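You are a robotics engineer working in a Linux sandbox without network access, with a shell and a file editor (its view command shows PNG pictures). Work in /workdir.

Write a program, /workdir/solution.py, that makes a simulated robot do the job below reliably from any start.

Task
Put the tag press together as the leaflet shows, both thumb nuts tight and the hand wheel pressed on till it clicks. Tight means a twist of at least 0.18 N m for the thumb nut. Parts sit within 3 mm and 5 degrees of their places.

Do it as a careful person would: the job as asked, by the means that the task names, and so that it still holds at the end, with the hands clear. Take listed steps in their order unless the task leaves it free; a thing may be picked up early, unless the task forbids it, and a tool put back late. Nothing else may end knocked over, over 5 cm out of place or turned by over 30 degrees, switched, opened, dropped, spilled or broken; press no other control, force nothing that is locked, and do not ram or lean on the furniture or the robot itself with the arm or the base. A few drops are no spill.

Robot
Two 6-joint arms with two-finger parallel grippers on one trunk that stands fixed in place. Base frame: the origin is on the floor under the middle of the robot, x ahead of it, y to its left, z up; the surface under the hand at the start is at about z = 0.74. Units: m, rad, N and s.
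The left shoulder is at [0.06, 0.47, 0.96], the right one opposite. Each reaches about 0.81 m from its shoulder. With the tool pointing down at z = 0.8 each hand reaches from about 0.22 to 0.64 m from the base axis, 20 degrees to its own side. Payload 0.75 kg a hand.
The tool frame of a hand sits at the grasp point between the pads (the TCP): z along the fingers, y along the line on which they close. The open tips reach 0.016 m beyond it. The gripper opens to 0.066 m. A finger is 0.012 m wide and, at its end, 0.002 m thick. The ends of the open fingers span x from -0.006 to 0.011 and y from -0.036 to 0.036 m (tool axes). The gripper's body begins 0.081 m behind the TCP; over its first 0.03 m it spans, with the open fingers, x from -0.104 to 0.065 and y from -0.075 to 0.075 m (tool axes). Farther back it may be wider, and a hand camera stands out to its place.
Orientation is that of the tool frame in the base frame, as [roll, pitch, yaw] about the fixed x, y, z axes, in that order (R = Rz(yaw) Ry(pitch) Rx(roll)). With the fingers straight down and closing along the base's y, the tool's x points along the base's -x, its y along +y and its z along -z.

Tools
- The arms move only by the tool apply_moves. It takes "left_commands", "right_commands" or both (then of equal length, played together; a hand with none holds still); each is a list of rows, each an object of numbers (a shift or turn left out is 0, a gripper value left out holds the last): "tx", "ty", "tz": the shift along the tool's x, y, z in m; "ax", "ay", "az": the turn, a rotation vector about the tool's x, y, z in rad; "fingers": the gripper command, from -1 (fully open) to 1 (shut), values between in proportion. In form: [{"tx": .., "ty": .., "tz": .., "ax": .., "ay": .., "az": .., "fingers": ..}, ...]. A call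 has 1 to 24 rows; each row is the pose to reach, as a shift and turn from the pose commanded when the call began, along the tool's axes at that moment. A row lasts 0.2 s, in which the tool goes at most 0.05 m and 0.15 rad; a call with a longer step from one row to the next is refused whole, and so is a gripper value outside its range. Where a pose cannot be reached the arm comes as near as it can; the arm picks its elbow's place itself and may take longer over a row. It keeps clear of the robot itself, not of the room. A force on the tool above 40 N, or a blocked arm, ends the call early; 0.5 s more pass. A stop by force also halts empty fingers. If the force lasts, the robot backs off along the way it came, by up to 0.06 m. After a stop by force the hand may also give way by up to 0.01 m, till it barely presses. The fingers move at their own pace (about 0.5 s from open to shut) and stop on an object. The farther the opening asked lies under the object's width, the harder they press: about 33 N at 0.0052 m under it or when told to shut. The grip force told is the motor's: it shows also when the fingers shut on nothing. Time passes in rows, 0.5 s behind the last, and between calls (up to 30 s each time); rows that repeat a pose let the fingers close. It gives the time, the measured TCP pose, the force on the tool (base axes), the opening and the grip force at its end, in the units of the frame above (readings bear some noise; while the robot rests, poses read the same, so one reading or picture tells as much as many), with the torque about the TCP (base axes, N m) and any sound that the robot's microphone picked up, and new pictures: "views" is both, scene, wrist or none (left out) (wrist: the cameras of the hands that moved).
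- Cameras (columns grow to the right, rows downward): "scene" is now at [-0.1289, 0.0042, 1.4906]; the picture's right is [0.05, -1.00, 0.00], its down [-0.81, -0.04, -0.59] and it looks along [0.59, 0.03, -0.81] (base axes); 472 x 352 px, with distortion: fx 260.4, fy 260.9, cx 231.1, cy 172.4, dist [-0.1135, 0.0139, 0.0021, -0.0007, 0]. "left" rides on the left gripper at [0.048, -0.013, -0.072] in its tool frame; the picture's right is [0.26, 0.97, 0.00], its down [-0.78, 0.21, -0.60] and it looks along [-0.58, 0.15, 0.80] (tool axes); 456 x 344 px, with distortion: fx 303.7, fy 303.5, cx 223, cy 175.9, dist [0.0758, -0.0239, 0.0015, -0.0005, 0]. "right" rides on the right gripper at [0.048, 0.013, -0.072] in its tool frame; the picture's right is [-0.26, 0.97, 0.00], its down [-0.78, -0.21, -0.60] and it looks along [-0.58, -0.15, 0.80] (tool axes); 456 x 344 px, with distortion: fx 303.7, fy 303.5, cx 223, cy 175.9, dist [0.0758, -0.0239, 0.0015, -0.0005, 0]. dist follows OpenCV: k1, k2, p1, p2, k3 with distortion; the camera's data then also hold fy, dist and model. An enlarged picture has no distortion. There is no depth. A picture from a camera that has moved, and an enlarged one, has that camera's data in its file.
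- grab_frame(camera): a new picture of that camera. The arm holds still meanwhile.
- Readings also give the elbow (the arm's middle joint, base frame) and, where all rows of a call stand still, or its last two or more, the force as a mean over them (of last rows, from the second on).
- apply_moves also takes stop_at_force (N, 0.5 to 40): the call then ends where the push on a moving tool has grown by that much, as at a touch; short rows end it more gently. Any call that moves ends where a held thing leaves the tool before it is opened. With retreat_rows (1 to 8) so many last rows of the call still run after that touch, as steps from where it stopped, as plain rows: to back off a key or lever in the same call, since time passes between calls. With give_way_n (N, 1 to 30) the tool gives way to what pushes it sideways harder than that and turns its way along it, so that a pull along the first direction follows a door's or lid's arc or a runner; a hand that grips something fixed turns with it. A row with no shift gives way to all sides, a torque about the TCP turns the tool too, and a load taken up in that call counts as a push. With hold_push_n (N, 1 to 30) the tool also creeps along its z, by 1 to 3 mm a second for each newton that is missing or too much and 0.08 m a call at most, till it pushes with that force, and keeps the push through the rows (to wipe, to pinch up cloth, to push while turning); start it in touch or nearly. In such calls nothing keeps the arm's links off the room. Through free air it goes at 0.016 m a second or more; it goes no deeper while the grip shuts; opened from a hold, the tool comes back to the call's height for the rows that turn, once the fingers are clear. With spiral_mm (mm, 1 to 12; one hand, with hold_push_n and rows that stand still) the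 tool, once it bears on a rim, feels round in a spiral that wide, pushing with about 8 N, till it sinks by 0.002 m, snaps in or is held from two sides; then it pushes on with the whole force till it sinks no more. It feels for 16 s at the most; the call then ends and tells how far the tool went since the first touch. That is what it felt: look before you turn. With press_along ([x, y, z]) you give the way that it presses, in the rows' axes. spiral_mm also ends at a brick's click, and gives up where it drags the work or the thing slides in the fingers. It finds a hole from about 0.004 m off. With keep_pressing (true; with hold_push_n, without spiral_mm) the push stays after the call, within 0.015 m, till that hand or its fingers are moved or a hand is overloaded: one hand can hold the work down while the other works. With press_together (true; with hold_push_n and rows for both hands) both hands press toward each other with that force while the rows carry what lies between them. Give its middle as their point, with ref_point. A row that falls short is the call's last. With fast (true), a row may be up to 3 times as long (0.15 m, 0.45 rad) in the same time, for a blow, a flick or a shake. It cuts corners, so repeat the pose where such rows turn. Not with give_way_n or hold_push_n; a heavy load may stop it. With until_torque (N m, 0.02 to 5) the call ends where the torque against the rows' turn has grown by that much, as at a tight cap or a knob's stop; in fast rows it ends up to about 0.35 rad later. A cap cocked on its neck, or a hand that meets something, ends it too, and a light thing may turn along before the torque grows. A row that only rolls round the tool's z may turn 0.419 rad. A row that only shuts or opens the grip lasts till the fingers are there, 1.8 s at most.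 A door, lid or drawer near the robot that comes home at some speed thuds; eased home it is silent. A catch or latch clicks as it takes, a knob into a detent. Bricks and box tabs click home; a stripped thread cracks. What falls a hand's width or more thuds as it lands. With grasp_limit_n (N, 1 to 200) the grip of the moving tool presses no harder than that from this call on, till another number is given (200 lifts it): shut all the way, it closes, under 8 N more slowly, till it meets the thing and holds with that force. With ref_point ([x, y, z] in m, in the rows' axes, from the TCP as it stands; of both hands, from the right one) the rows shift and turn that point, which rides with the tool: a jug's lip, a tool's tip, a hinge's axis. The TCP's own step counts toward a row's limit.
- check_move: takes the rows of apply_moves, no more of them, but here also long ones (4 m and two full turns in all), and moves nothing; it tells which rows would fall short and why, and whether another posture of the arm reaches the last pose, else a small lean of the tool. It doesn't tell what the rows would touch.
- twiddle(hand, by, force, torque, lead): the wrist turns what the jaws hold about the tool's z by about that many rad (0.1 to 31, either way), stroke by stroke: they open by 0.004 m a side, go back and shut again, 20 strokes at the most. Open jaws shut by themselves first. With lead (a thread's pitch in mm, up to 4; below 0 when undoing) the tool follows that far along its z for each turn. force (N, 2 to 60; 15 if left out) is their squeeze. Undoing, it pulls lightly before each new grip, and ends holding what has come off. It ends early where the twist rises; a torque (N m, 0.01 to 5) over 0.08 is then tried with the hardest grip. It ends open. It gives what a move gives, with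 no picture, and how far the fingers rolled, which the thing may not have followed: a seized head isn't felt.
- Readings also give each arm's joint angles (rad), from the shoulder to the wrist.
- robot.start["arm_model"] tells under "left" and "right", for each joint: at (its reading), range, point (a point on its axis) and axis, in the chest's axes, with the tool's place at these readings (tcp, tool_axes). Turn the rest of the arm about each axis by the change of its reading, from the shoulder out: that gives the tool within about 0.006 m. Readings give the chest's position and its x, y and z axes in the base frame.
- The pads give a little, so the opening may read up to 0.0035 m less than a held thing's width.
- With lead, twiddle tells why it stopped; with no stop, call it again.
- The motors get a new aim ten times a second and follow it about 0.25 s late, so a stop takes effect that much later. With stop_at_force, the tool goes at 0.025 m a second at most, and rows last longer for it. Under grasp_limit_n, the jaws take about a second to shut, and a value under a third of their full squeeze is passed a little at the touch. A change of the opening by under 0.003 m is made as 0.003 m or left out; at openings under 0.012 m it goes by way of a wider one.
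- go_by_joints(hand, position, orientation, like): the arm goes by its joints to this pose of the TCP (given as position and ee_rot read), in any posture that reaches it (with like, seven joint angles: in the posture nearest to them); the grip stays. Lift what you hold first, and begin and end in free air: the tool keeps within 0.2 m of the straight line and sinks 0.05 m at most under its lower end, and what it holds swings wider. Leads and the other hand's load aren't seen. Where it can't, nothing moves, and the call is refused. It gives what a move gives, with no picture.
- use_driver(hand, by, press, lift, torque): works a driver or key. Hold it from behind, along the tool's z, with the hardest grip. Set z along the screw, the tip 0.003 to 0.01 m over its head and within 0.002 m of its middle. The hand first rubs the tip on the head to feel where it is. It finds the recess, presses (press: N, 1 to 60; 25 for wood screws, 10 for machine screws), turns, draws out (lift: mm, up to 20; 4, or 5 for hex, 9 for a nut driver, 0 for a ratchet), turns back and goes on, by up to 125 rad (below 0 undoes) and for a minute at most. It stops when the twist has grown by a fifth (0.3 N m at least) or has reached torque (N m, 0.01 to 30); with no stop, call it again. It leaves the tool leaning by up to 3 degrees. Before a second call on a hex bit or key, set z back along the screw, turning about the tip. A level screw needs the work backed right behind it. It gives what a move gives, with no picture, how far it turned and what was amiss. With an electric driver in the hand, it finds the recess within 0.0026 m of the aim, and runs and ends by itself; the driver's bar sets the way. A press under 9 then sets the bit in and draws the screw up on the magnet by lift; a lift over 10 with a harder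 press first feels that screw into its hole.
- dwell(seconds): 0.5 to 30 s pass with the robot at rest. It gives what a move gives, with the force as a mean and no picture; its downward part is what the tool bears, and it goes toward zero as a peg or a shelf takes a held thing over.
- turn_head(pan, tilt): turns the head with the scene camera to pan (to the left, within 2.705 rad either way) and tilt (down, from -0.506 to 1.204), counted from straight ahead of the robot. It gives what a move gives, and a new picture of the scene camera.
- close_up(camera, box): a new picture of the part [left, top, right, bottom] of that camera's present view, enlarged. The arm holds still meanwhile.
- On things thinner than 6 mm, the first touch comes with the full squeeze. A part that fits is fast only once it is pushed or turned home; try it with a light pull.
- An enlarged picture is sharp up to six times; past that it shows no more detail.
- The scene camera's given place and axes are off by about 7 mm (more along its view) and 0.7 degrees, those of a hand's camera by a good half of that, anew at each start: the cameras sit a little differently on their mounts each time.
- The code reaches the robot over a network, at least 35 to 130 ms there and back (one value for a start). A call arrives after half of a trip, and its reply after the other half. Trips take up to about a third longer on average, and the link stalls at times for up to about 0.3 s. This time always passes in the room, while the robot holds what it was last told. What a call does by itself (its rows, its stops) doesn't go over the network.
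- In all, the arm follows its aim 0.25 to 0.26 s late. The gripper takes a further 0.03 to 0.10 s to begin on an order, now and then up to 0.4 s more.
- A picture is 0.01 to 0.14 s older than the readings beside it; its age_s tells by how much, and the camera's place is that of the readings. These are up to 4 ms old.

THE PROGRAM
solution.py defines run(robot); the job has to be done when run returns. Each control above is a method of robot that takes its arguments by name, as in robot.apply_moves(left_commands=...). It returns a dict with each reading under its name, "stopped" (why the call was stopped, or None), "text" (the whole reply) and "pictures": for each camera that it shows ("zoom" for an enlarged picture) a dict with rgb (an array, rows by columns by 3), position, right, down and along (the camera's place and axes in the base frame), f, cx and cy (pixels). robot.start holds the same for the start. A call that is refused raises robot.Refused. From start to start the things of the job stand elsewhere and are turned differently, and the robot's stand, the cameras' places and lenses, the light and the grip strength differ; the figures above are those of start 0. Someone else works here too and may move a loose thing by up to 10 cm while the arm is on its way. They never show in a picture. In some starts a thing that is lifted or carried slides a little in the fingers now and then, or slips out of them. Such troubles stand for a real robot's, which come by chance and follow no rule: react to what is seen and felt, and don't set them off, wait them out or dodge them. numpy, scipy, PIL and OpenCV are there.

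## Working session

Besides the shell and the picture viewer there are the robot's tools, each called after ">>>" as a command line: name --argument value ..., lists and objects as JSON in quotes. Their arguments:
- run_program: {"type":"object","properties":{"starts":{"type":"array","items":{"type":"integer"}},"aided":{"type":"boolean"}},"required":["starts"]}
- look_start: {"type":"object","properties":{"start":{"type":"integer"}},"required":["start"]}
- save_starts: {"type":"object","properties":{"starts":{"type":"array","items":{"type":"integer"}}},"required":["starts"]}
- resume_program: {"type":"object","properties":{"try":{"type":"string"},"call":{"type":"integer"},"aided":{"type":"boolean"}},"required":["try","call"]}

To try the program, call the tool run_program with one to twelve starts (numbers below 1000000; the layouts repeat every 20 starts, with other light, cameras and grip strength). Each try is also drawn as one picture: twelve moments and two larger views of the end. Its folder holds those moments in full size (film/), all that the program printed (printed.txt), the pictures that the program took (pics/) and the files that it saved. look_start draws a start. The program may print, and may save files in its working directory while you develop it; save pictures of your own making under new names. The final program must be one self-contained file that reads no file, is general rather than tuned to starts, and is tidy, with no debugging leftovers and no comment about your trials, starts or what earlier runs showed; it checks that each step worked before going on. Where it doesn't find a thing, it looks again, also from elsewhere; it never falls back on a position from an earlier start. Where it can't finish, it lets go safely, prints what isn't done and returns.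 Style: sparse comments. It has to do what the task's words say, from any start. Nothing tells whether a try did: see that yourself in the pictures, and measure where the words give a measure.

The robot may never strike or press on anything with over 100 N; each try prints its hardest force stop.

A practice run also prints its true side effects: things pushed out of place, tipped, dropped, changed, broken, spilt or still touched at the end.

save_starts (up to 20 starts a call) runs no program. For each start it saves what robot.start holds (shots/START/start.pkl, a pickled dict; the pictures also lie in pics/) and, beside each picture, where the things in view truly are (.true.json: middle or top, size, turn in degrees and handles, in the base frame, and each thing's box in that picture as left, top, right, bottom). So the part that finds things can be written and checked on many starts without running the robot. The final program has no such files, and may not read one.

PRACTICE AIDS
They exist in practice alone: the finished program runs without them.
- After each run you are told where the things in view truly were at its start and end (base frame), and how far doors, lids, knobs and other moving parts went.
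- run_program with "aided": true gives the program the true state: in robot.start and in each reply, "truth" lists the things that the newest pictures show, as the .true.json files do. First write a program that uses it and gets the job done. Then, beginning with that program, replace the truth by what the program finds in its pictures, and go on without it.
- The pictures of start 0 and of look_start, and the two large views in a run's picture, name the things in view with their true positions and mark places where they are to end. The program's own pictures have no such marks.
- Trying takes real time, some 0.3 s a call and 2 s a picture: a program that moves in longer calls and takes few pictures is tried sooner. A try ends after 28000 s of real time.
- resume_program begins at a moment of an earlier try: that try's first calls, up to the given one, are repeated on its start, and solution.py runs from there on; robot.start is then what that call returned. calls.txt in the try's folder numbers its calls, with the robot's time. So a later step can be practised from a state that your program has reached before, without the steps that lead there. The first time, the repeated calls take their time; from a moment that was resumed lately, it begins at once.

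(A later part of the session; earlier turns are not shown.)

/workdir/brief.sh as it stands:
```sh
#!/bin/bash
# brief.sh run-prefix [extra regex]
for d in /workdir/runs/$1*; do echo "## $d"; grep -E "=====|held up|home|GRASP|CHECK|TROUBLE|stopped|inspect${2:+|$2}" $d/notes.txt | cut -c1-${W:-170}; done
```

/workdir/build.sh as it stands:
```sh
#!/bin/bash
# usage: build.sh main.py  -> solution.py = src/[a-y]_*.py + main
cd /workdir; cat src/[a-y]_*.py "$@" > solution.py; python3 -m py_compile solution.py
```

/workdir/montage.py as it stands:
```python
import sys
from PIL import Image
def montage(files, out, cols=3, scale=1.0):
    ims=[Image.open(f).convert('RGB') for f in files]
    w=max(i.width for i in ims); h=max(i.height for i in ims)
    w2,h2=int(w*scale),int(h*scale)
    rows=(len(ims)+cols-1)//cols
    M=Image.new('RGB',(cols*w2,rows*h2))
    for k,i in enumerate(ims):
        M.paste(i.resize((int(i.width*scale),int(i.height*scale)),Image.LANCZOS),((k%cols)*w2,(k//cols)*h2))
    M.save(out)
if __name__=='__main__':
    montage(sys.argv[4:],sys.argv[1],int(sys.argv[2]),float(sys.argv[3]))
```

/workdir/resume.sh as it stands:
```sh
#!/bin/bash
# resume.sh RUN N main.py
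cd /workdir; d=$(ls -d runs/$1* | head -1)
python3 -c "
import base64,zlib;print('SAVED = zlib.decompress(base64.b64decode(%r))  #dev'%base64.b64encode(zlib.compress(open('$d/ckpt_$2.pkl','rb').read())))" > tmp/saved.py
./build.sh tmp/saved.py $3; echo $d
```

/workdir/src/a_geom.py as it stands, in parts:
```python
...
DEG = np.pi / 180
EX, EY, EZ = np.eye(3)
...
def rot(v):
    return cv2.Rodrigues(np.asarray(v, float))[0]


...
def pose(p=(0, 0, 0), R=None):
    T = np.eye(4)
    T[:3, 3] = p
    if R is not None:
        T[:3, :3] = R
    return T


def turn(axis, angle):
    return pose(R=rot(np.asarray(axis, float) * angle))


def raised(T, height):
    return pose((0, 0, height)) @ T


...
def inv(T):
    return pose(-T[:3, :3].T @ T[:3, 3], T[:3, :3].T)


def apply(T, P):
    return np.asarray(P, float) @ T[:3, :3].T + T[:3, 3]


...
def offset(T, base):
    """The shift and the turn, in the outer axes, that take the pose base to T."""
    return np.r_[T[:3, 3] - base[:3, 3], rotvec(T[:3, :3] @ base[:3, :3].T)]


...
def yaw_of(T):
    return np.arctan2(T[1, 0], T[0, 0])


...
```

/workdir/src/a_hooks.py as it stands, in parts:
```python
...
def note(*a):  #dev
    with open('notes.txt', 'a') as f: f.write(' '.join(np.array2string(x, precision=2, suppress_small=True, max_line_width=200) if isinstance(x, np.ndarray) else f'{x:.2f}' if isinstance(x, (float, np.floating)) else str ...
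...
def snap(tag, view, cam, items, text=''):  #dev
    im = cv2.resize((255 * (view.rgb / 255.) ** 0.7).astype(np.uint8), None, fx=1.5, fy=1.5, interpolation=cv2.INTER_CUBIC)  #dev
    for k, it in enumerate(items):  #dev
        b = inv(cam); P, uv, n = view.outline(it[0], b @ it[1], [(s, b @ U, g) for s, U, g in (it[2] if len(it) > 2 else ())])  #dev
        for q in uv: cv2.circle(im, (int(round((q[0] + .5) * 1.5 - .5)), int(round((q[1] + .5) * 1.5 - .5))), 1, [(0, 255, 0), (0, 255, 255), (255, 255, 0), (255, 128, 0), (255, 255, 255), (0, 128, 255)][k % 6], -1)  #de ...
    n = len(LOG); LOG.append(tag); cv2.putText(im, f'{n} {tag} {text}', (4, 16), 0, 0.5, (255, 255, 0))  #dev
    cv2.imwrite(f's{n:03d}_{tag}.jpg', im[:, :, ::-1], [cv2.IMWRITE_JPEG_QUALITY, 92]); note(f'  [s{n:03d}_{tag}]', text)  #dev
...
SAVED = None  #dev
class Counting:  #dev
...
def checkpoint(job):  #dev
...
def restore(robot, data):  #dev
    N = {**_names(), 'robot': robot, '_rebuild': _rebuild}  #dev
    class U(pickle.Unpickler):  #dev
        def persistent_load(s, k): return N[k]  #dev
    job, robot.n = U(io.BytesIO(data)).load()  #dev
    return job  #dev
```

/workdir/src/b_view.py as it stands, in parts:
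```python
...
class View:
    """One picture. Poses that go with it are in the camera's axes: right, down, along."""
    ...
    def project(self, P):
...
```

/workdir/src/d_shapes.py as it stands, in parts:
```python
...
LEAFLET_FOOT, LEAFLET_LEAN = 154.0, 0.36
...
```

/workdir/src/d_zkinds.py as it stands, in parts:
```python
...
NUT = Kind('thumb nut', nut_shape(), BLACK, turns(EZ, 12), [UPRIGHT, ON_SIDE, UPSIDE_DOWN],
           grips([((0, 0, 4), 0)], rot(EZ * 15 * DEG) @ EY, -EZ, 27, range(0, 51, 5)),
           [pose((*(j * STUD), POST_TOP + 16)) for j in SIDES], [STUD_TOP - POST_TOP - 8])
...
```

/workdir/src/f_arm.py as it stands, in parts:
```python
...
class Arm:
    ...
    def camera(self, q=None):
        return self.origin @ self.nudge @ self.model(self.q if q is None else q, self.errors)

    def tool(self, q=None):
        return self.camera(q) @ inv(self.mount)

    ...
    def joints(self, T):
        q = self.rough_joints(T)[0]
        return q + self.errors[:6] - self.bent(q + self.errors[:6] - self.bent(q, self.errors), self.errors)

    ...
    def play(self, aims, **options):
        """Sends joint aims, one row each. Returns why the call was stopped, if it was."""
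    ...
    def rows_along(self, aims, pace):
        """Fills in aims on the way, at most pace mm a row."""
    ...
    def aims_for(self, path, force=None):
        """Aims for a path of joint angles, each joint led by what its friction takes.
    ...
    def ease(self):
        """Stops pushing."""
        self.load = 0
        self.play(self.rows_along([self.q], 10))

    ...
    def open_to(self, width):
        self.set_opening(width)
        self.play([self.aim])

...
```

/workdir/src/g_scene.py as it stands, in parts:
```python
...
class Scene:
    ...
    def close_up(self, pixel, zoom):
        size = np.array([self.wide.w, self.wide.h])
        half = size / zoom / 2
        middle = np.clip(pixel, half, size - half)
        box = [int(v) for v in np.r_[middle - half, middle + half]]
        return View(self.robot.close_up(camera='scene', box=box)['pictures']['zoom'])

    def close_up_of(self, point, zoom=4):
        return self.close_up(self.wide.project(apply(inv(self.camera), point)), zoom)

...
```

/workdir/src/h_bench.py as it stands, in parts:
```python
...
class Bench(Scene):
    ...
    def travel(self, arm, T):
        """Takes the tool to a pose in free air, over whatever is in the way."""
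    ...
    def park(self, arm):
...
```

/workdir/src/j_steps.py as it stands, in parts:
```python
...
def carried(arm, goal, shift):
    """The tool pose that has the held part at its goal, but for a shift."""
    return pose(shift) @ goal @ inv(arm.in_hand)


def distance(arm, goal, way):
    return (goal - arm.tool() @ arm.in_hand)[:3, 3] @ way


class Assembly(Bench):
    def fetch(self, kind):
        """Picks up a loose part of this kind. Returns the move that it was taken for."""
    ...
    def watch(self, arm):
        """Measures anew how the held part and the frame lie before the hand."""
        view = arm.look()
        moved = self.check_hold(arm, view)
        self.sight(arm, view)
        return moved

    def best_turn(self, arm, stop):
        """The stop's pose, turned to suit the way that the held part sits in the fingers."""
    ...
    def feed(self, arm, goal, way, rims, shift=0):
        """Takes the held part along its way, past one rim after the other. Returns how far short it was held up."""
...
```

```bash
cd /workdir && ls runs tmp | head -100; ls runs/016_start1 | tail -30; ./brief.sh 016_start1 'PLAN' | tail -30; cat devlib.py; cat show_truth.py | head -30
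```

```text
runs:
001_start0
003_start1
004_start1
005_start1
006_start14
006_start2
007_start1
008_start1
009_start1
010_start0
010_start13
010_start16
010_start18
010_start7
011_start4
012_start4
013_start22
014_start2
015_start4
016_start1
016_start4

tmp:
a.png
b.png
cal_006_start14.pkl
cal_006_start2.pkl
w
s087_sight.jpg
s088_hold.jpg
s089_sight.jpg
s090_hold.jpg
s091_sight.jpg
s092_hold.jpg
s093_sight.jpg
s094_hold.jpg
s095_sight.jpg
s096_sight.jpg
s097_inspect.jpg
s098_locate.jpg
s099_locate.jpg
s100_hold.jpg
s101_sight.jpg
s102_hold.jpg
s103_hold.jpg
s104_hold.jpg
s105_sight.jpg
s106_sight.jpg
s107_inspect.jpg
s108_locate.jpg
s109_locate.jpg
s110_hold.jpg
s111_sight.jpg
s112_hold.jpg
s113_hold.jpg
s114_sight.jpg
s115_inspect.jpg
solution.py
  [s080_inspect] 0.50 148 [-0.3 -1.5 -0.2 -0.8 -0.  -0.2]
CHECKPOINT 242 t 393.10 cpu 51.87
===== brass block
PLAN brass block right 3.71 1 seat [  0.  -43.   89.5] grip [ -2.9   0.   18.5 180.    0.    0. ] tool [ -66.36 -254.86   27.42 -139.64  112.44   -0.76]
GRASP brass block miss [-0.49 -2.3  -0.92  0.28 -0.13  0.05] after [-0.06 -2.81 -0.9   0.28  0.08 -0.19] width 19.60 20.40 30.30
  held up 5.37 0
  held up 7.62 1
  held up 7.93 2
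  held up 19.35 3
  held up 19.60 4
  held up 19.77 5
  held up 27.77 6
  held up 29.38 7
  held up 35.75 8
  home [ 0.12  0.16 -0.15 -0.59 -0.46 -0.11]
  [s097_inspect] 0.70 153 [ 0.  -0.1  0.1 -1.4  0.8 -0.4]
CHECKPOINT 317 t 502.90 cpu 60.19
===== brass block
PLAN brass block right 4.33 1 seat [ 0.  43.  89.5] grip [-11.87   0.    15.98 178.46   0.    23.49] tool [  33.14 -224.26   24.59   68.1  -152.43    8.28]
GRASP brass block miss [ 0.8  -0.79  0.39 -0.03 -0.01  0.18] after [ 0.6  -0.78  0.64 -0.03 -0.13  0.19] width 19.60 20.40 30.00
  held up 18.33 0
  home [ 0.25  0.24  0.39  0.34 -0.09 -0.02]
  [s107_inspect] 0.81 144 [0.3 0.7 0.9 3.9 0.7 0. ]
CHECKPOINT 357 t 555.90 cpu 64.31
===== bridge
PLAN bridge right 2.91 1 seat [  0.   0. 104.] grip [   0.      4.25    9.37  122.05 -122.05   10.68] tool [  88.24 -164.06   23.41 -123.04 -121.92   -9.85]
GRASP bridge miss [ 0.88  1.74 -0.61 -0.32  0.28  0.26] after [ 1.18  1.75 -0.06 -0.4   0.39  0.38] width 55.30 56 29.30
  home [-0.1  -0.35 -0.95  0.23  0.04  0.13]
  [s115_inspect] 0.81 120 [-0.1 -0.2 -0.7  0.4  0.1  0.3]
CHECKPOINT 390 t 602.60 cpu 67.33
import glob,pickle,sys,json
for f in sorted(glob.glob('/workdir/src/[a-y]_*.py')):
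    exec(compile(open(f).read(),f,'exec'),globals())
np.set_printoptions(precision=2,suppress=True,linewidth=200)
def draw(view,items,s=2,gain=1.0):
    im=cv2.resize(np.clip(view.rgb*gain,0,255).astype(np.uint8),None,fx=s,fy=s,interpolation=cv2.INTER_CUBIC)
    cols=[(0,255,0),(0,255,255),(255,255,0),(255,128,0),(255,255,255),(0,128,255)]
    for k,it in enumerate(items):
        P,uv,n=view.outline(it[0],it[1],it[2] if len(it)>2 else ())
        for q in uv: cv2.circle(im,(int(round((q[0]+.5)*s-.5)),int(round((q[1]+.5)*s-.5))),1 if s>1.6 else 0,cols[k%6],-1)
    return im
def tile(ims,cols,out='tmp/a.png'):
    h=max(i.shape[0] for i in ims); w=max(i.shape[1] for i in ims)
    M=np.zeros((h*((len(ims)+cols-1)//cols),w*cols,3),np.uint8)
    for k,i in enumerate(ims): M[k//cols*h:][:i.shape[0],k%cols*w:][:,:i.shape[1]]=i
    cv2.imwrite(out,M[:,:,::-1])
def plot(series,w=600,h=220,title='',lines=True):
    im=np.full((h,w,3),255,np.uint8)
    X=np.concatenate([np.asarray(s[0],float) for s in series]); Y=np.concatenate([np.asarray(s[1],float) for s in series])
    x0,x1,y0,y1=X.min(),X.max()+1e-9,Y.min(),Y.max()+1e-9
    P=lambda x,y:(int(45+(x-x0)/(x1-x0)*(w-55)),int(h-18-(y-y0)/(y1-y0)*(h-30)))
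    for y in np.linspace(y0,y1,5): cv2.line(im,P(x0,y),P(x1,y),(225,225,225)); cv2.putText(im,f'{y:.2f}',(0,P(x0,y)[1]+4),0,0.35,(0,0,0))
    for x in np.linspace(x0,x1,5): cv2.line(im,P(x,y0),P(x,y1),(225,225,225)); cv2.putText(im,f'{x:.2f}',(P(x,y0)[0]-18,h-4),0,0.35,(0,0,0))
    for k,s in enumerate(series):
        c=[(0,0,220),(220,0,0),(0,150,0),(200,120,0),(150,0,150),(0,150,150)][k%6]; pts=[P(a,b) for a,b in zip(s[0],s[1])]
        if lines and (len(s)<3): cv2.polylines(im,[np.array(pts)],False,c)
        for p in pts: cv2.circle(im,p,2,c,-1)
    cv2.putText(im,title,(50,12),0,0.45,(0,0,0)); return im
def lastrun(): return sorted(glob.glob('/workdir/runs/*'))[-1]
import json,pickle,numpy as np
short={'forked bearing':'brg','brass pressure block':'blk','black roller':'blkR','steel roller':'stlR','press bed plate':'bed','press bridge':'bridge','thumb nut':'nut','hand wheel':'wheel','tag press board':'board'}
for s in range(20):
    things=json.load(open(f'shots/{s}/pics/000_scene.true.json'))['things']
    st=pickle.load(open(f'shots/{s}/start.pkl','rb'))
    F=[t for t in things if t['name']=='tag press frame'][0]
    a=np.radians(F['yaw']+90); c=np.array(F['centre'])
    R=np.array([[np.cos(a),np.sin(a)],[-np.sin(a),np.cos(a)]])
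    out=[]
    for t in things:
        if t is F: continue
        if 'centre' not in t: out.append(str(t)); continue
        p=R@(np.array(t['centre'])-c)[:2]*1000
        if t['name'] in('tag press board',): continue
        y=t.get('yaw')
        out.append(f"{short.get(t['name'],t['name'])}({p[0]:.0f},{p[1]:.0f},{(t['centre'][2]-F['foot_top_z'][0])*1000:.0f};{None if y is None else round(y-F['yaw']-90)},t{t.get('tilt')})")
    print(s,F['centre'],F['yaw']+90,' '.join(sorted(out)))
```

```bash
cd /workdir && ls start0/pics runs/001_start0 runs/001_start0/pics runs/016_start1/film; python3 - <<'E'
import json
t=json.load(open('shots/1/pics/000_scene.true.json'))
for x in t['things']:
    if x['name'] in('thumb nut','hand wheel','tag press frame','press bridge','steel roller'): print(x)
E
```

```text
runs/001_start0:
calls.txt
film
film.png
pics
printed.txt
solution.py

runs/001_start0/pics:
000_left.json
000_left.png
000_right.json
000_right.png
000_scene.json
000_scene.png
001_zoom.json
001_zoom.png
002_zoom.json
002_zoom.png
003_zoom.json
003_zoom.png
004_zoom.json
004_zoom.png
005_zoom.json
005_zoom.png
006_zoom.json
006_zoom.png
007_zoom.json
007_zoom.png
008_zoom.json
008_zoom.png
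009_zoom.json
009_zoom.png
010_zoom.json
010_zoom.png

runs/016_start1/film:
00_0s.png
01_40s.png
02_65s.png
03_93s.png
04_122s.png
05_157s.png
06_200s.png
07_256s.png
08_325s.png
09_403s.png
10_499s.png
11_603s.png

start0/pics:
000_left.json
000_left.png
000_right.json
000_right.png
000_scene.json
000_scene.png
{'name': 'steel roller', 'centre': [0.475, 0.105, 0.76], 'size': [0.028, 0.028, 0.135], 'yaw': 1.0, 'tilt': 90, 'foot_top_z': [0.746, 0.774], 'box': [189, 162, 230, 171]}
{'name': 'press bridge', 'centre': [0.538, -0.22, 0.76], 'size': [0.104, 0.056, 0.008], 'yaw': -90.0, 'tilt': 0, 'foot_top_z': [0.756, 0.764], 'box': [290, 148, 323, 163]}
{'name': 'thumb nut', 'centre': [0.317, -0.298, 0.754], 'size': [0.028, 0.027, 0.016], 'yaw': 127.0, 'tilt': 0, 'foot_top_z': [0.746, 0.762], 'box': [335, 208, 346, 218]}
{'name': 'thumb nut', 'centre': [0.325, -0.232, 0.754], 'size': [0.028, 0.027, 0.016], 'yaw': 172.0, 'tilt': 0, 'foot_top_z': [0.746, 0.762], 'box': [313, 205, 323, 215]}
{'name': 'hand wheel', 'centre': [0.317, -0.108, 0.76], 'size': [0.054, 0.054, 0.028], 'yaw': -110.0, 'tilt': 0, 'foot_top_z': [0.746, 0.774], 'box': [268, 201, 287, 219]}
{'name': 'tag press frame', 'centre': [0.45, -0.06, 0.807], 'size': [0.124, 0.17, 0.122], 'yaw': -90.0, 'tilt': 0, 'foot_top_z': [0.746, 0.868], 'box': [240, 146, 280, 199]}
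```

```bash
cd /workdir && cat runs/001_start0/solution.py | head -30; python3 montage.py tmp/a.png 4 0.8 runs/001_start0/pics/0{01,02,03,04,05,06,07,08,09,10}_zoom.png; python3 montage.py tmp/b.png 2 1.0 runs/016_start1/s115_inspect.jpg runs/016_start1/s114_sight.jpg runs/016_start1/film/11_603s.png
```

```text
import numpy as np
from PIL import Image
def run(robot):
    s=robot.start
    for k,v in s.items():
        if k!='pictures': print(k, ':', v)
    i=0
    for box in ([160,35,290,125],[165,40,225,85],[195,40,255,85],[225,40,285,85],[165,68,225,113],[195,68,255,113],[225,68,285,113],[125,110,215,185],[185,115,265,185],[235,115,325,185]):
        r=robot.close_up(camera='scene',box=box)
        p=r['pictures']['zoom']
        print({k:v for k,v in p.items() if k!='rgb'}, p['rgb'].shape)
    print(r['text'])
```

View /workdir/tmp/a.png

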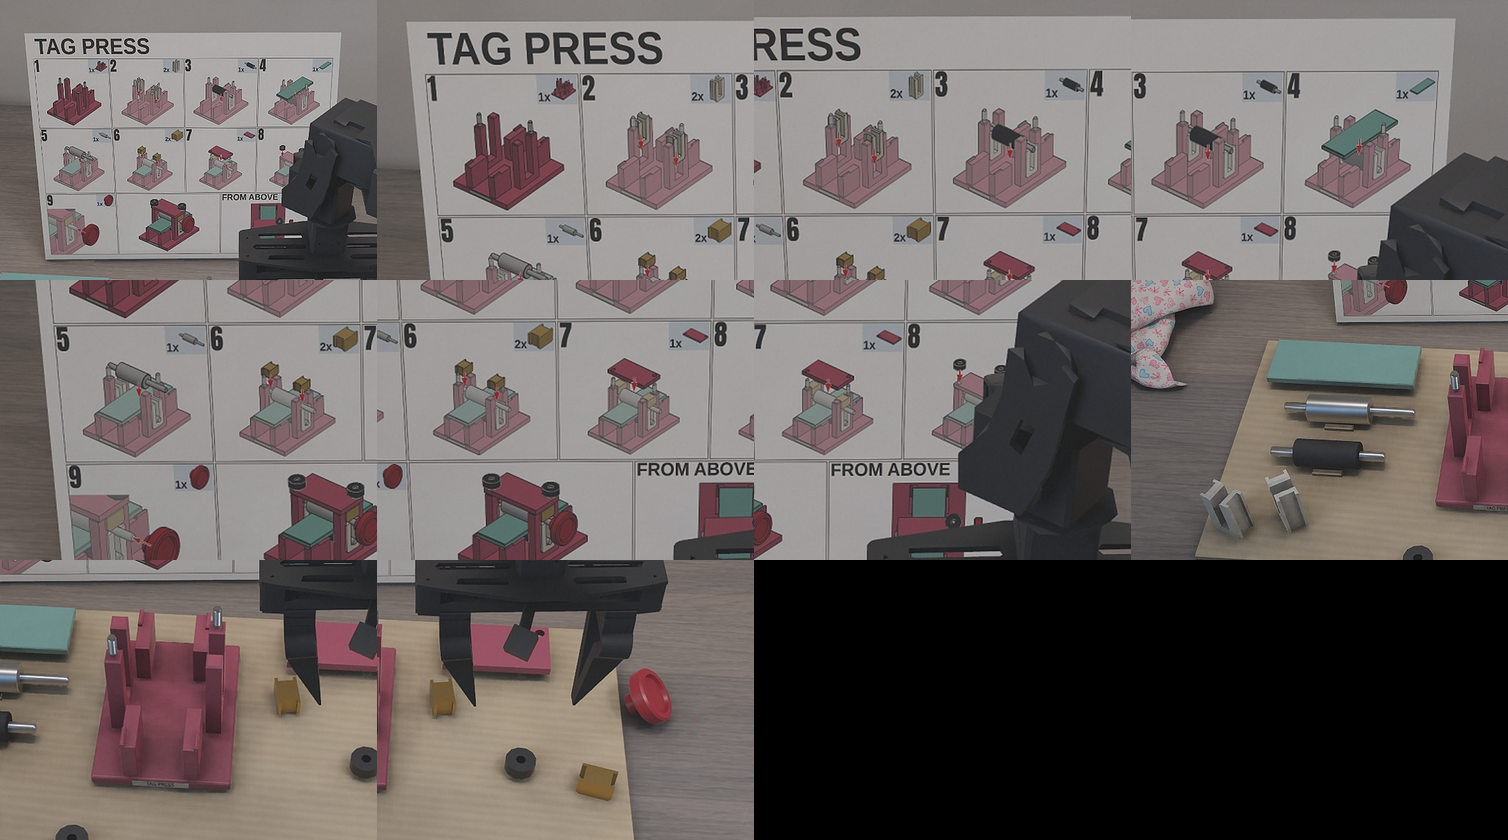

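View /workdir/tmp/b.png

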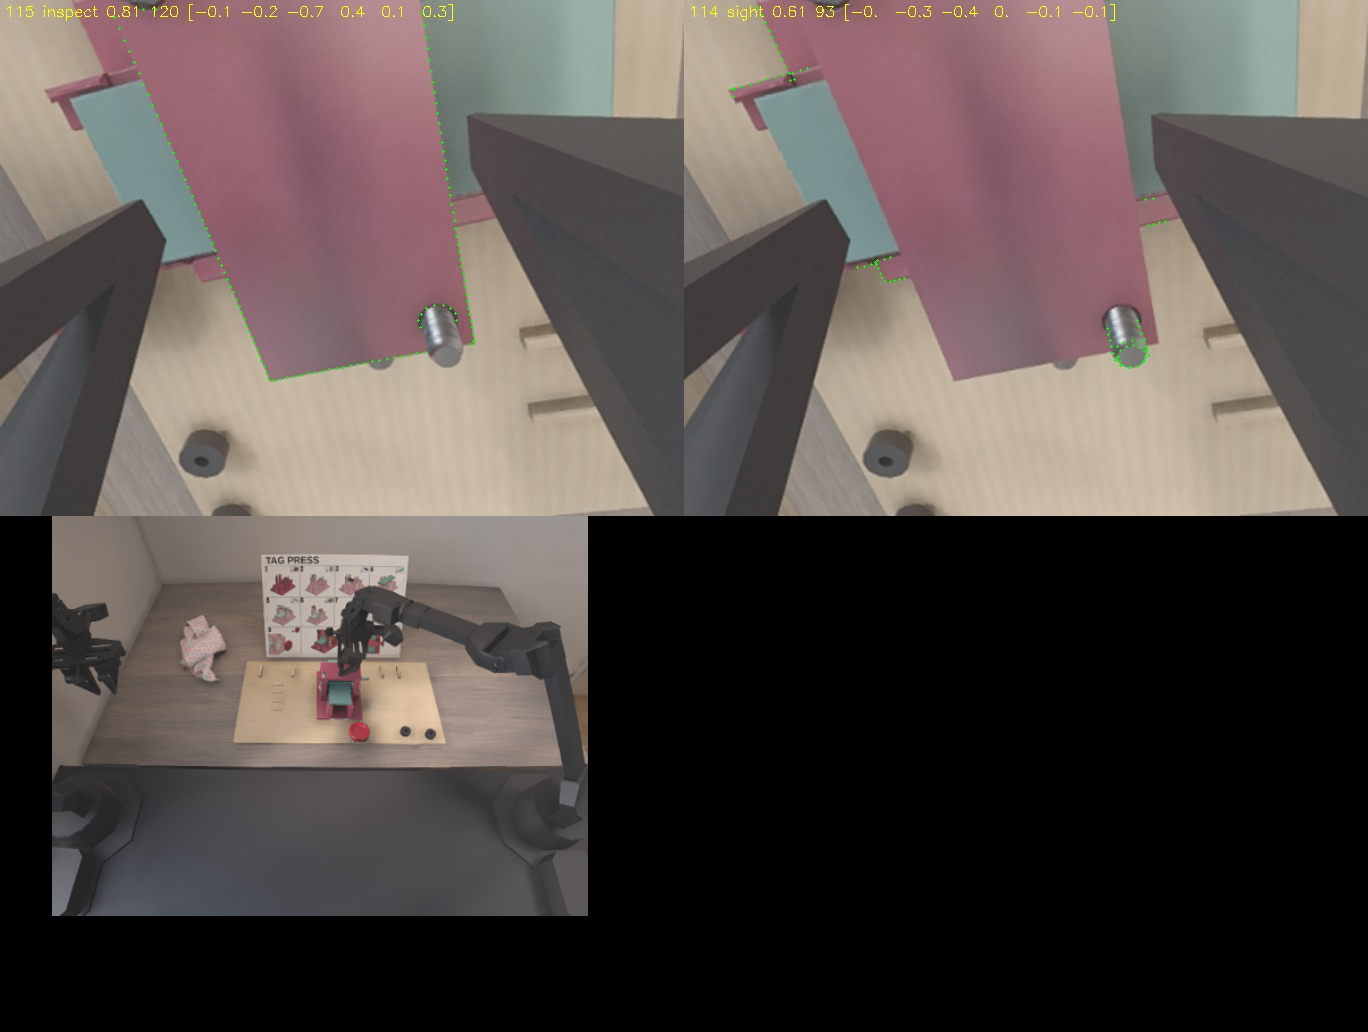

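```bash
cd /workdir
cat > exp/n1.py <<'E'


def zoom_at(job, arm, point, zoom=3, tag='z'):
    px = arm.lens.project(apply(inv(arm.camera()), point)); size = np.array([arm.lens.w, arm.lens.h]); half = size / zoom / 2
    m = np.clip(px, half, size - half)
    v = View(job.robot.close_up(camera=arm.name, box=[int(x) for x in np.r_[m - half, m + half]])['pictures']['zoom'])
    return v


def run(robot):
    robot = Counting(robot)
    job = restore(robot, SAVED)
    for arm in job.arms: job.park(arm)
    for z, y in ((45, 85), (45, 10), (45, -65), (110, -85)):
        v = job.close_up_of((LEAFLET_FOOT + LEAFLET_LEAN * z, y, z), 6); snap('leaf', v, job.camera, [])
    move = job.fetch(NUT)
    arm = move.arm
    goal = job.best_turn(arm, move.to)
    way = -EZ
    job.travel(arm, carried(arm, goal, 35 * EZ))
    job.watch(arm)
    v = job.close_up_of((arm.tool() @ arm.in_hand)[:3, 3], 6); snap('nutside', v, job.camera, [])
    snap('nutz', zoom_at(job, arm, (arm.tool() @ arm.in_hand)[:3, 3]), arm.mount, [(NUT.shape, arm.in_hand)])
    arm.move(carried(arm, goal, 25 * EZ), 4)
    job.watch(arm)
    short = job.feed(arm, goal, way, NUT.rims)
    note('NUT short', short, arm.force, arm.moment, arm.reply['text'][-300:])
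    job.watch(arm)
    snap('nutz', zoom_at(job, arm, (arm.tool() @ arm.in_hand)[:3, 3]), arm.mount, [(NUT.shape, arm.in_hand)])
    v = job.close_up_of((arm.tool() @ arm.in_hand)[:3, 3], 6); snap('nutside', v, job.camera, [])
    checkpoint(job)
    for a in (30, 60, 90):
        short = distance(arm, goal, way)
        path = [arm.joints(carried(arm, goal @ turn(EZ, -b * DEG), short * EZ)) for b in range(a - 25, a + 1, 5)]
        arm.run(path, 10, 3 * way)
        note('turn', a, offset(arm.tool() @ arm.in_hand, goal) * [1, 1, 1, 57.3, 57.3, 57.3], arm.force, arm.moment, arm.width, arm.reply.get('sound'), arm.reply.keys())
    job.watch(arm)
    checkpoint(job)
    arm.ease()
    arm.open_to(38); arm.play([arm.aim] * 2)
    snap('nutz', zoom_at(job, arm, (arm.tool() @ arm.in_hand)[:3, 3]), arm.mount, [(NUT.shape, arm.in_hand)])
    print(arm.reply['text'])
E
./resume.sh 016_start1 390 exp/n1.py
```

```text
runs/016_start1
```

>>> resume_program --try "016_start1" --call 390

```text
start 1: the program ran to its end; ended at 655 s after 41 calls; force stops 0; side effects: none; picture: runs/017_start1/film.png
truly, at the start (base frame, m): forked bearing middle [0.366, 0.05, 0.772], turned 28.0 degrees; brass pressure block middle [0.474, -0.292, 0.755], turned 138.0 degrees; forked bearing middle [0.344, 0.156, 0.772], turned 52.0 degrees; brass pressure block middle [0.384, -0.317, 0.755], turned -168.0 degrees; black roller middle [0.415, 0.115, 0.76], turned 0.0 degrees; steel roller middle [0.475, 0.105, 0.76], turned 1.0 degrees; press bed plate middle [0.54, 0.122, 0.76], turned 0.0 degrees; press bridge middle [0.538, -0.22, 0.76], turned -90.0 degrees; thumb nut middle [0.317, -0.298, 0.754], turned 127.0 degrees; thumb nut middle [0.325, -0.232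, 0.754], turned 172.0 degrees; hand wheel middle [0.317, -0.108, 0.76], turned -110.0 degrees; tag press frame middle [0.45, -0.06, 0.807], turned -90.0 degrees; tag press board middle [0.44, -0.06, 0.748], turned -90.0 degrees; tea towel middle [0.643, 0.377, 0.762], its own corners [[0.779, 0.391, 0.741], [0.659, 0.439, 0.741], [0.516, 0.293, 0.741], [0.623, 0.431, 0.77]], 20% lying open; tag press leaflet middle [0.702, -0.048, 0.873], turned -90.0 degrees
truly, at the end (base frame, m): black roller middle [0.45, -0.061, 0.785], turned -180.0 degrees; steel roller middle [0.451, -0.07, 0.821], turned 0.0 degrees; press bed plate middle [0.455, -0.06, 0.803], turned 90.0 degrees; press bridge middle [0.451, -0.059, 0.85], turned -90.0 degrees; thumb nut middle [0.318, -0.298, 0.754], turned 127.0 degrees; thumb nut middle [0.471, -0.103, 0.869], turned -30.0 degrees; hand wheel middle [0.318, -0.108, 0.76], turned -110.0 degrees; tag press frame middle [0.451, -0.06, 0.807], turned -90.0 degrees; tag press board middle [0.441, -0.06, 0.748], turned -90.0 degrees; tag press leaflet middle [0.702, -0.048, 0.873], turned -90.0 degrees; tea towel middle [0.643, 0.377, 0.762], its own corners [[0.779, 0.391, 0.741], [0.659, 0.439, 0.741], [0.516, 0.293, 0.741], [0.623, 0.431, 0.77]], 20% lying open
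t: 654.5
left_position: [0.269, 0.4232, 1.0073]
left_ee_rot: [-3.117, 0.028, -3.136]
left_ft_force: [0.7, 0.9, 1.0]
left_mean force: [-0.06, 0.0, 0.04]
left_moment: [0.06, 0.0, -0.01]
left_width: 0.0335
left_grip_force: 0.1
left_joint angles: [0.202, -0.49, 0.0, 2.215, 0.019, 1.386, 0.204]
left_elbow: [-0.0269, 0.488, 1.2531]
right_position: [0.4689, -0.1048, 0.8809]
right_ee_rot: [3.11, 0.016, 1.318]
right_ft_force: [-5.8, -5.8, -0.4]
right_mean force: [-6.67, -6.09, -0.97]
right_moment: [0.01, -0.11, -0.02]
right_width: 0.038
right_grip_force: 0.1
right_joint angles: [0.742, 0.771, 0.0, 0.976, -0.035, 1.389, 2.571]
right_elbow: [0.2462, -0.3001, 1.133]
right joints allow a turn about the tool's z of: [0.349, -5.585]
chest position: [-0.0, 0.0001, 0.9599]
chest axes: [[1.0, 0.0, 0.0], [0.0, 1.0, 0.0], [0.0, 0.0, 1.0]]
head pan, tilt: [0.0, 0.949]
```

```bash
cd /workdir && cut -c1-260 runs/017_start1/notes.txt | grep -v "locate \|travel"; ls runs/017_start1/*.jpg | xargs -n1 basename | tr '\n' ' '; python3 montage.py tmp/a.png 3 0.75 runs/017_start1/s*leaf.jpg runs/017_start1/s*nutside.jpg runs/017_start1/s*nutz.jpg
```

```text
  [s000_leaf] 
  [s001_leaf] 
  [s002_leaf] 
  [s003_leaf] 
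PLAN thumb nut right 3.09 1 seat [ 20. -43. 116.] grip [ -2.8   -0.75  12.   178.46  23.49   0.  ] tool [-125.12 -169.68   19.15  133.88 -119.22    0.88]
track 0.53 611 [ 0.4   0.54  0.    0.   -0.    0.01]
  [s004_sight] 0.52 150 [-2.9 -2.7  1.   0.8 -0.7 -0.9]
  [s005_locate] 0.82 177 [-1.9  0.7 -1.6  1.6  0.1  0.3]
  [s006_sight] 0.49 101 [-1.4 -1.3 -1.6  1.5  0.3  0.4]
  [s007_locate] 0.75 171 [ 0.8  1.3  1.9 -0.6 -0.2 -1. ]
GRASP thumb nut miss [-1.12 -0.1  -0.24  0.01 -0.27  0.23] after [-1.    0.39 -0.05 -0.21 -0.44  0.23] width 25.90 27 30.20
  [s008_hold] 0.75 0.76 132 [-1.2 -0.2  0.2  0.4 -0.9 -0. ]
  [s009_hold] 0.69 0.69 132 [ 0.  -0.   0.1  0.2  0.1 -0. ]
  [s010_nutside] 
  [s011_nutz] 
  [s012_hold] 0.72 0.72 132 [ 0.  -0.  -0.   0.1  0.   0.1]
    feed 18.00 False [ 0.65  0.57 18.38  0.03 -0.07 -0.32] [8.4 8.6 0.7]
    feed 9.00 False [ 0.18  0.01 14.75  0.37 -0.35 -0.01] [ 4.6  4.3 12.8]
    feed 9.00 True [ 0.29  0.13 14.75  0.48 -0.38 -0.01] [ 3.  3. 14.]
NUT short 14.75 [ 3.  3. 14.] [-0.27  0.25 -0.09] nt angles: [0.735, 0.785, 0.0, 0.93, -0.014, 1.407, 0.99]
right_elbow: [0.2489, -0.2999, 1.13]
right joints allow a turn about the tool's z of: [1.92, -4.014]
chest position: [-0.0003, 0.0001, 0.9599]
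chest axes: [[1.0, 0.0, 0.0003], [0.0, 1.0, 0.0], [-0.0003, 0.0, 1.0]]
head pan, tilt: [0.0, 0.949]
  [s013_hold] 0.69 0.70 132 [-0.  -0.  -0.  -0.1 -0.  -0. ]
  [s014_nutz] 
  [s015_nutside] 
CHECKPOINT 423 t 641.30 cpu 7.23
turn 30 [ -0.12  -1.63  12.63  -0.19   0.03 -29.86] [ 4.4  3.8 -0.1] [ 0.06 -0.09  0.14] 25.90 None dict_keys(['stopped', 'text', 't', 'left_position', 'left_ee_rot', 'left_ft_force', 'left_moment', 'left_width', 'left_grip_force', 'left_joint angles', 'left_e
turn 60 [ -0.32  -1.6    8.18   0.03   0.07 -59.68] [ 4.   2.7 -2. ] [ 0.15 -0.13  0.12] 25.90 None dict_keys(['stopped', 'text', 't', 'left_position', 'left_ee_rot', 'left_ft_force', 'left_moment', 'left_width', 'left_grip_force', 'left_joint angles', 'left_e
turn 90 [ -0.44  -1.01   7.94   0.12   0.04 -89.99] [8.4 6.7 9.5] [0.03 0.35 0.14] 25.90 None dict_keys(['stopped', 'text', 't', 'left_position', 'left_ee_rot', 'left_ft_force', 'left_moment', 'left_width', 'left_grip_force', 'left_joint angles', 'left_elbow',
  [s016_hold] 0.69 0.69 132 [-0.   0.1 -0.   0.1 -0.6  0.1]
CHECKPOINT 427 t 650.80 cpu 7.49
  [s017_nutz] 
s000_leaf.jpg s001_leaf.jpg s002_leaf.jpg s003_leaf.jpg s004_sight.jpg s005_locate.jpg s006_sight.jpg s007_locate.jpg s008_hold.jpg s009_hold.jpg s010_nutside.jpg s011_nutz.jpg s012_hold.jpg s013_hold.jpg s014_nutz.jpg s015_nutside.jpg s016_hold.jpg s017_nutz.jpg 
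```

View /workdir/tmp/a.png

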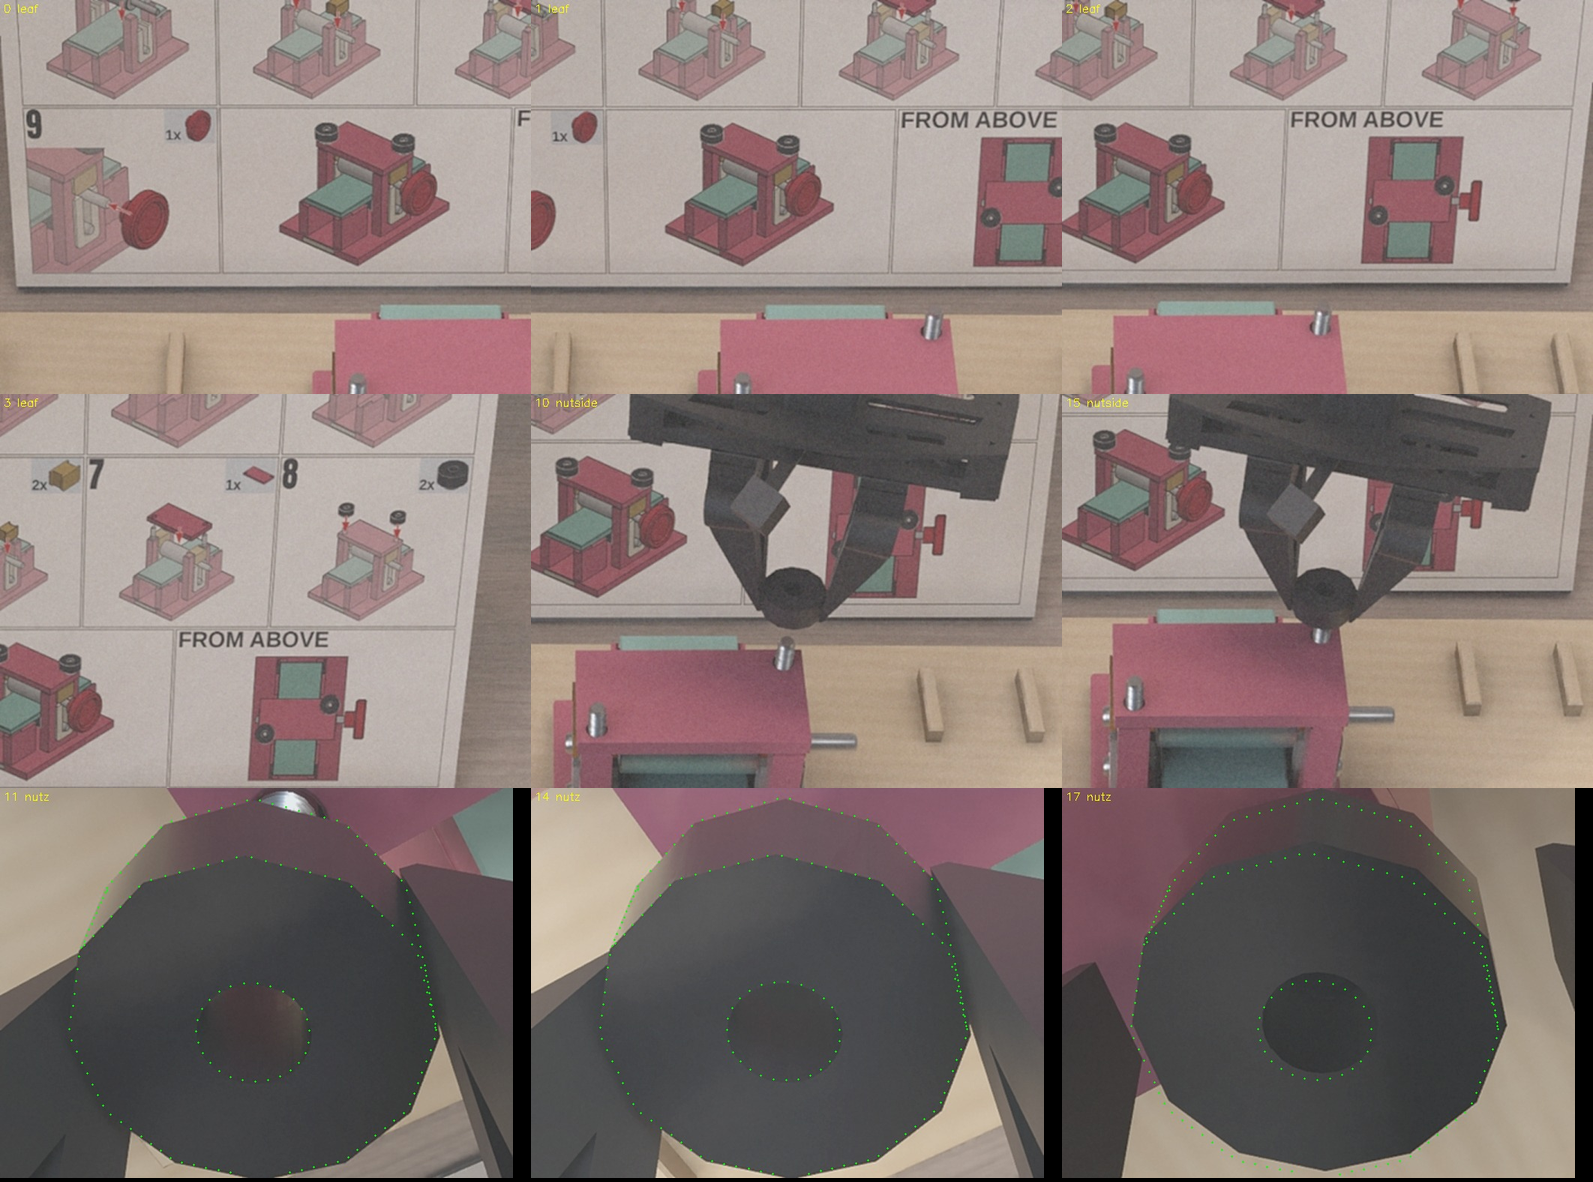

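```bash
cd /workdir && tail -8 runs/017_start1/calls.txt | cut -c1-200; cat > exp/n2.py <<'E'


def run(robot):
    robot = Counting(robot)
    job = restore(robot, SAVED)
    arm = job.arms[1]
    seat = NUT.seats[1]
    now = arm.tool() @ arm.in_hand
    end = pose(seat[:3, 3], rot(EZ * yaw_of(now)))
    part, grip = arm.held, arm.grip
    S = 180
    for k in range(16):
        short = distance(arm, end, -EZ)
        at = lambda a: arm.joints(carried(arm, end @ turn(EZ, a * DEG), short * EZ))
        arm.ease(); arm.held = None
        arm.open_to(37); arm.play([arm.aim])
        arm.run([at(a) for a in range(6, S + 1, 6)], 40)
        arm.open_to(0); arm.play([arm.aim]); arm.held = part
        note('closed', k, offset(arm.tool() @ arm.in_hand, end) * [1, 1, 1, 57.3, 57.3, 57.3], arm.force, arm.moment, arm.width)
        if k > 2: checkpoint(job)
        for a in range(S - 30, -1, -30):
            short = distance(arm, end, -EZ) - 0.3
            stopped = arm.play(arm.rows_along(arm.aims_for([at(b) for b in range(a + 24, a - 1, -6)], -2 * EZ), 20))
            note('  turn', a, offset(arm.tool() @ arm.in_hand, end) * [1, 1, 1, 57.3, 57.3, 57.3], arm.force, arm.moment, arm.width, [l for l in arm.reply['text'].split('\n') if 'sound' in l or 'hear' in l])
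            if abs(arm.moment[2]) > 0.45: break
        if abs(arm.moment[2]) > 0.45: break
    job.watch(arm)
    print(arm.reply['text'])
    arm.ease(); arm.held = None
    arm.open_to(37); arm.play([arm.aim])
    arm.move(raised(arm.tool(), 40))
E
./resume.sh 017_start1 427 exp/n2.py
```

```text
424 644.7 s apply_moves
425 647.7 s apply_moves
426 650.8 s apply_moves
427 650.8 s grab_frame
428 652.0 s apply_moves
429 653.5 s apply_moves
430 654.5 s apply_moves
431 654.5 s close_up
runs/017_start1
```

>>> resume_program --try "017_start1" --call 427

```text
start 1: the program ran to its end; ended at 755 s after 52 calls; force stops 0; side effects: none; picture: runs/018_start1/film.png
truly, at the start (base frame, m): forked bearing middle [0.366, 0.05, 0.772], turned 28.0 degrees; brass pressure block middle [0.474, -0.292, 0.755], turned 138.0 degrees; forked bearing middle [0.344, 0.156, 0.772], turned 52.0 degrees; brass pressure block middle [0.384, -0.317, 0.755], turned -168.0 degrees; black roller middle [0.415, 0.115, 0.76], turned 0.0 degrees; steel roller middle [0.475, 0.105, 0.76], turned 1.0 degrees; press bed plate middle [0.54, 0.122, 0.76], turned 0.0 degrees; press bridge middle [0.538, -0.22, 0.76], turned -90.0 degrees; thumb nut middle [0.317, -0.298, 0.754], turned 127.0 degrees; thumb nut middle [0.325, -0.232, 0.754], turned 172.0 degrees; hand wheel middle [0.317, -0.108, 0.76], turned -110.0 degrees; tag press frame middle [0.45, -0.06, 0.807], turned -90.0 degrees; tag press board middle [0.44, -0.06, 0.748], turned -90.0 degrees; tea towel middle [0.643, 0.377, 0.762], its own corners [[0.779, 0.391, 0.741], [0.659, 0.439, 0.741], [0.516, 0.293, 0.741], [0.623, 0.431, 0.77]], 20% lying open; tag press leaflet middle [0.702, -0.048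, 0.873], turned -90.0 degrees
truly, at the end (base frame, m): forked bearing middle [0.452, -0.104, 0.796], turned -89.0 degrees; brass pressure block middle [0.452, -0.103, 0.835], turned -89.0 degrees; black roller middle [0.451, -0.061, 0.785], turned -179.0 degrees; steel roller middle [0.451, -0.071, 0.821], turned 1.0 degrees; press bed plate middle [0.456, -0.06, 0.803], turned 91.0 degrees; press bridge middle [0.452, -0.059, 0.85], turned -89.0 degrees; thumb nut middle [0.318, -0.298, 0.754], turned 127.0 degrees; thumb nut middle [0.472, -0.103, 0.867], turned 118.0 degrees; hand wheel middle [0.318, -0.108, 0.76], turned -110.0 degrees; tag press frame middle [0.451, -0.06, 0.807], turned -89.0 degrees; tag press board middle [0.441, -0.059, 0.748], turned -90.0 degrees; tag press leaflet middle [0.702, -0.048, 0.873], turned -90.0 degrees; tea towel middle [0.643, 0.377, 0.762], its own corners [[0.779, 0.391, 0.741], [0.659, 0.439, 0.741], [0.516, 0.293, 0.741], [0.623, 0.431, 0.77]], 20% lying open
t: 749.6
left_position: [0.269, 0.4232, 1.0073]
left_ee_rot: [-3.117, 0.028, -3.136]
left_ft_force: [-0.2, 0.4, -0.6]
left_moment: [0.02, 0.01, 0.0]
left_width: 0.0335
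left_grip_force: 0.0
left_joint angles: [0.202, -0.49, 0.0, 2.215, 0.019, 1.386, 0.204]
left_elbow: [-0.0269, 0.488, 1.2531]
right_position: [0.4723, -0.1008, 0.8692]
right_ee_rot: [-3.129, -0.021, -2.332]
right_ft_force: [7.6, 3.7, 13.3]
right_moment: [-0.17, 0.71, 0.58]
right_width: 0.0245
right_grip_force: 29.7
right_joint angles: [0.735, 0.829, 0.0, 0.908, -0.014, 1.424, -0.073]
right_elbow: [0.2541, -0.2951, 1.1188]
right joints allow a turn about the tool's z of: [2.967, -2.967]
chest position: [-0.0002, 0.0, 0.9599]
chest axes: [[1.0, 0.0, 0.0002], [0.0, 1.0, 0.0001], [-0.0002, -0.0001, 1.0]]
head pan, tilt: [0.0, 0.949]
```

```bash
cd /workdir && cut -c1-160 runs/018_start1/notes.txt; python3 montage.py tmp/a.png 3 0.75 runs/018_start1/s*.jpg runs/018_start1/film/11*
```

```text
closed 0 [  0.94  -3.81   5.15   0.3    0.26 179.77] [-3.4 -4.5 -0.4] [ 0.17  0.01 -0.01] 25.70
  turn 150 [ -0.22  -3.14   4.78  -0.04   0.57 150.27] [ 6.7  3.2 11.6] [-0.15  0.2   0.15] 25.70 []
  turn 120 [ -1.31  -2.24   4.76  -0.14   0.31 120.21] [4.  1.6 2.8] [0.01 0.02 0.16] 25.70 []
  turn 90 [-1.65 -0.96  4.61 -0.13  0.04 90.43] [7.3 4.8 2.8] [-0.2   0.01  0.18] 25.70 []
  turn 60 [-1.38  0.33  4.41  0.4  -0.09 60.1 ] [9.5 9.6 3.5] [-0.21  0.3   0.13] 25.70 []
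  turn 30 [-0.68  0.98  4.12  0.38 -0.2  30.17] [7.4 6.8 2.7] [0.19 0.09 0.14] 25.70 []
  turn 0 [ 0.71  1.43  4.2   0.69 -0.17  0.13] [ 9.2 10.7  2.3] [0.06 0.03 0.14] 25.70 []
closed 1 [  1.39  -2.38   2.37   0.14   0.04 179.65] [3.7 2.6 4.7] [-0.07  0.18 -0.11] 25.70
  turn 150 [  0.75  -2.29   2.27  -0.19   0.02 150.3 ] [ 0.1 -0.7  9. ] [-0.18 -0.17  0.14] 25.70 []
  turn 120 [ -0.22  -1.92   1.82  -0.4   -0.33 120.41] [11.5  8.3  4.4] [-0.34  0.1   0.11] 25.70 []
  turn 90 [-0.62 -1.04  2.02 -0.09 -0.15 90.31] [5.3 4.5 2.4] [ 0.02 -0.06  0.12] 25.70 []
  turn 60 [-0.59 -0.43  1.89  0.09  0.14 60.16] [10.9  8.2  3.2] [ 0.07 -0.04  0.15] 25.70 []
  turn 30 [-0.12  0.25  1.72  0.27 -0.1  30.45] [11.9  9.5  3.2] [-0.07  0.1   0.13] 25.70 []
  turn 0 [ 0.36  0.77  1.74  0.45 -0.57  0.11] [7.9 7.7 0.5] [0.27 0.21 0.16] 25.70 []
closed 2 [  1.3   -4.66  -0.84   0.53   0.11 179.63] [-4.9 -3.4  1.9] [ 0.05  0.13 -0.06] 25.60
  turn 150 [ -0.13  -3.93  -1.11  -0.     0.63 150.25] [ 2.8 -1.4  9.9] [-0.05  0.04  0.16] 25.60 []
  turn 120 [ -1.31  -2.62  -1.23  -0.1    0.25 120.3 ] [ 0.8 -1.7  3.1] [ 0.05 -0.1   0.15] 25.60 []
  turn 90 [-1.73 -1.03 -1.38 -0.07 -0.07 90.58] [10.5  9.2  4.3] [-0.34  0.13  0.16] 25.60 []
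  turn 60 [-1.24  0.73 -1.49  0.31 -0.24 60.48] [10.6  8.1  3.5] [-0.07  0.08  0.14] 25.60 []
  turn 30 [-0.1   1.67 -1.89  0.37 -0.73 30.65] [-1.3 -1.7 -3.8] [ 0.18 -0.37  0.15] 25.00 []
  turn 0 [ 1.59  1.79 -2.11  0.58 -0.56  0.33] [10.8  9.9  1.7] [-0.01 -0.1   0.15] 25.00 []
closed 3 [  1.65  -4.06  -3.04   0.22   0.01 179.68] [-9.3 -9.5  0.2] [ 0.2   0.08 -0.08] 24.50
CHECKPOINT 473 t 747.00 cpu 1.62
  turn 150 [  0.42  -3.51  -3.01   0.06   0.3  150.92] [ 7.6  3.7 13.3] [-0.17  0.71  0.58] 24.50 []
  [s000_hold] 0.14 0.61 128 [-2.4  0.  -9.8  0.1 -0.4  0.9]
```

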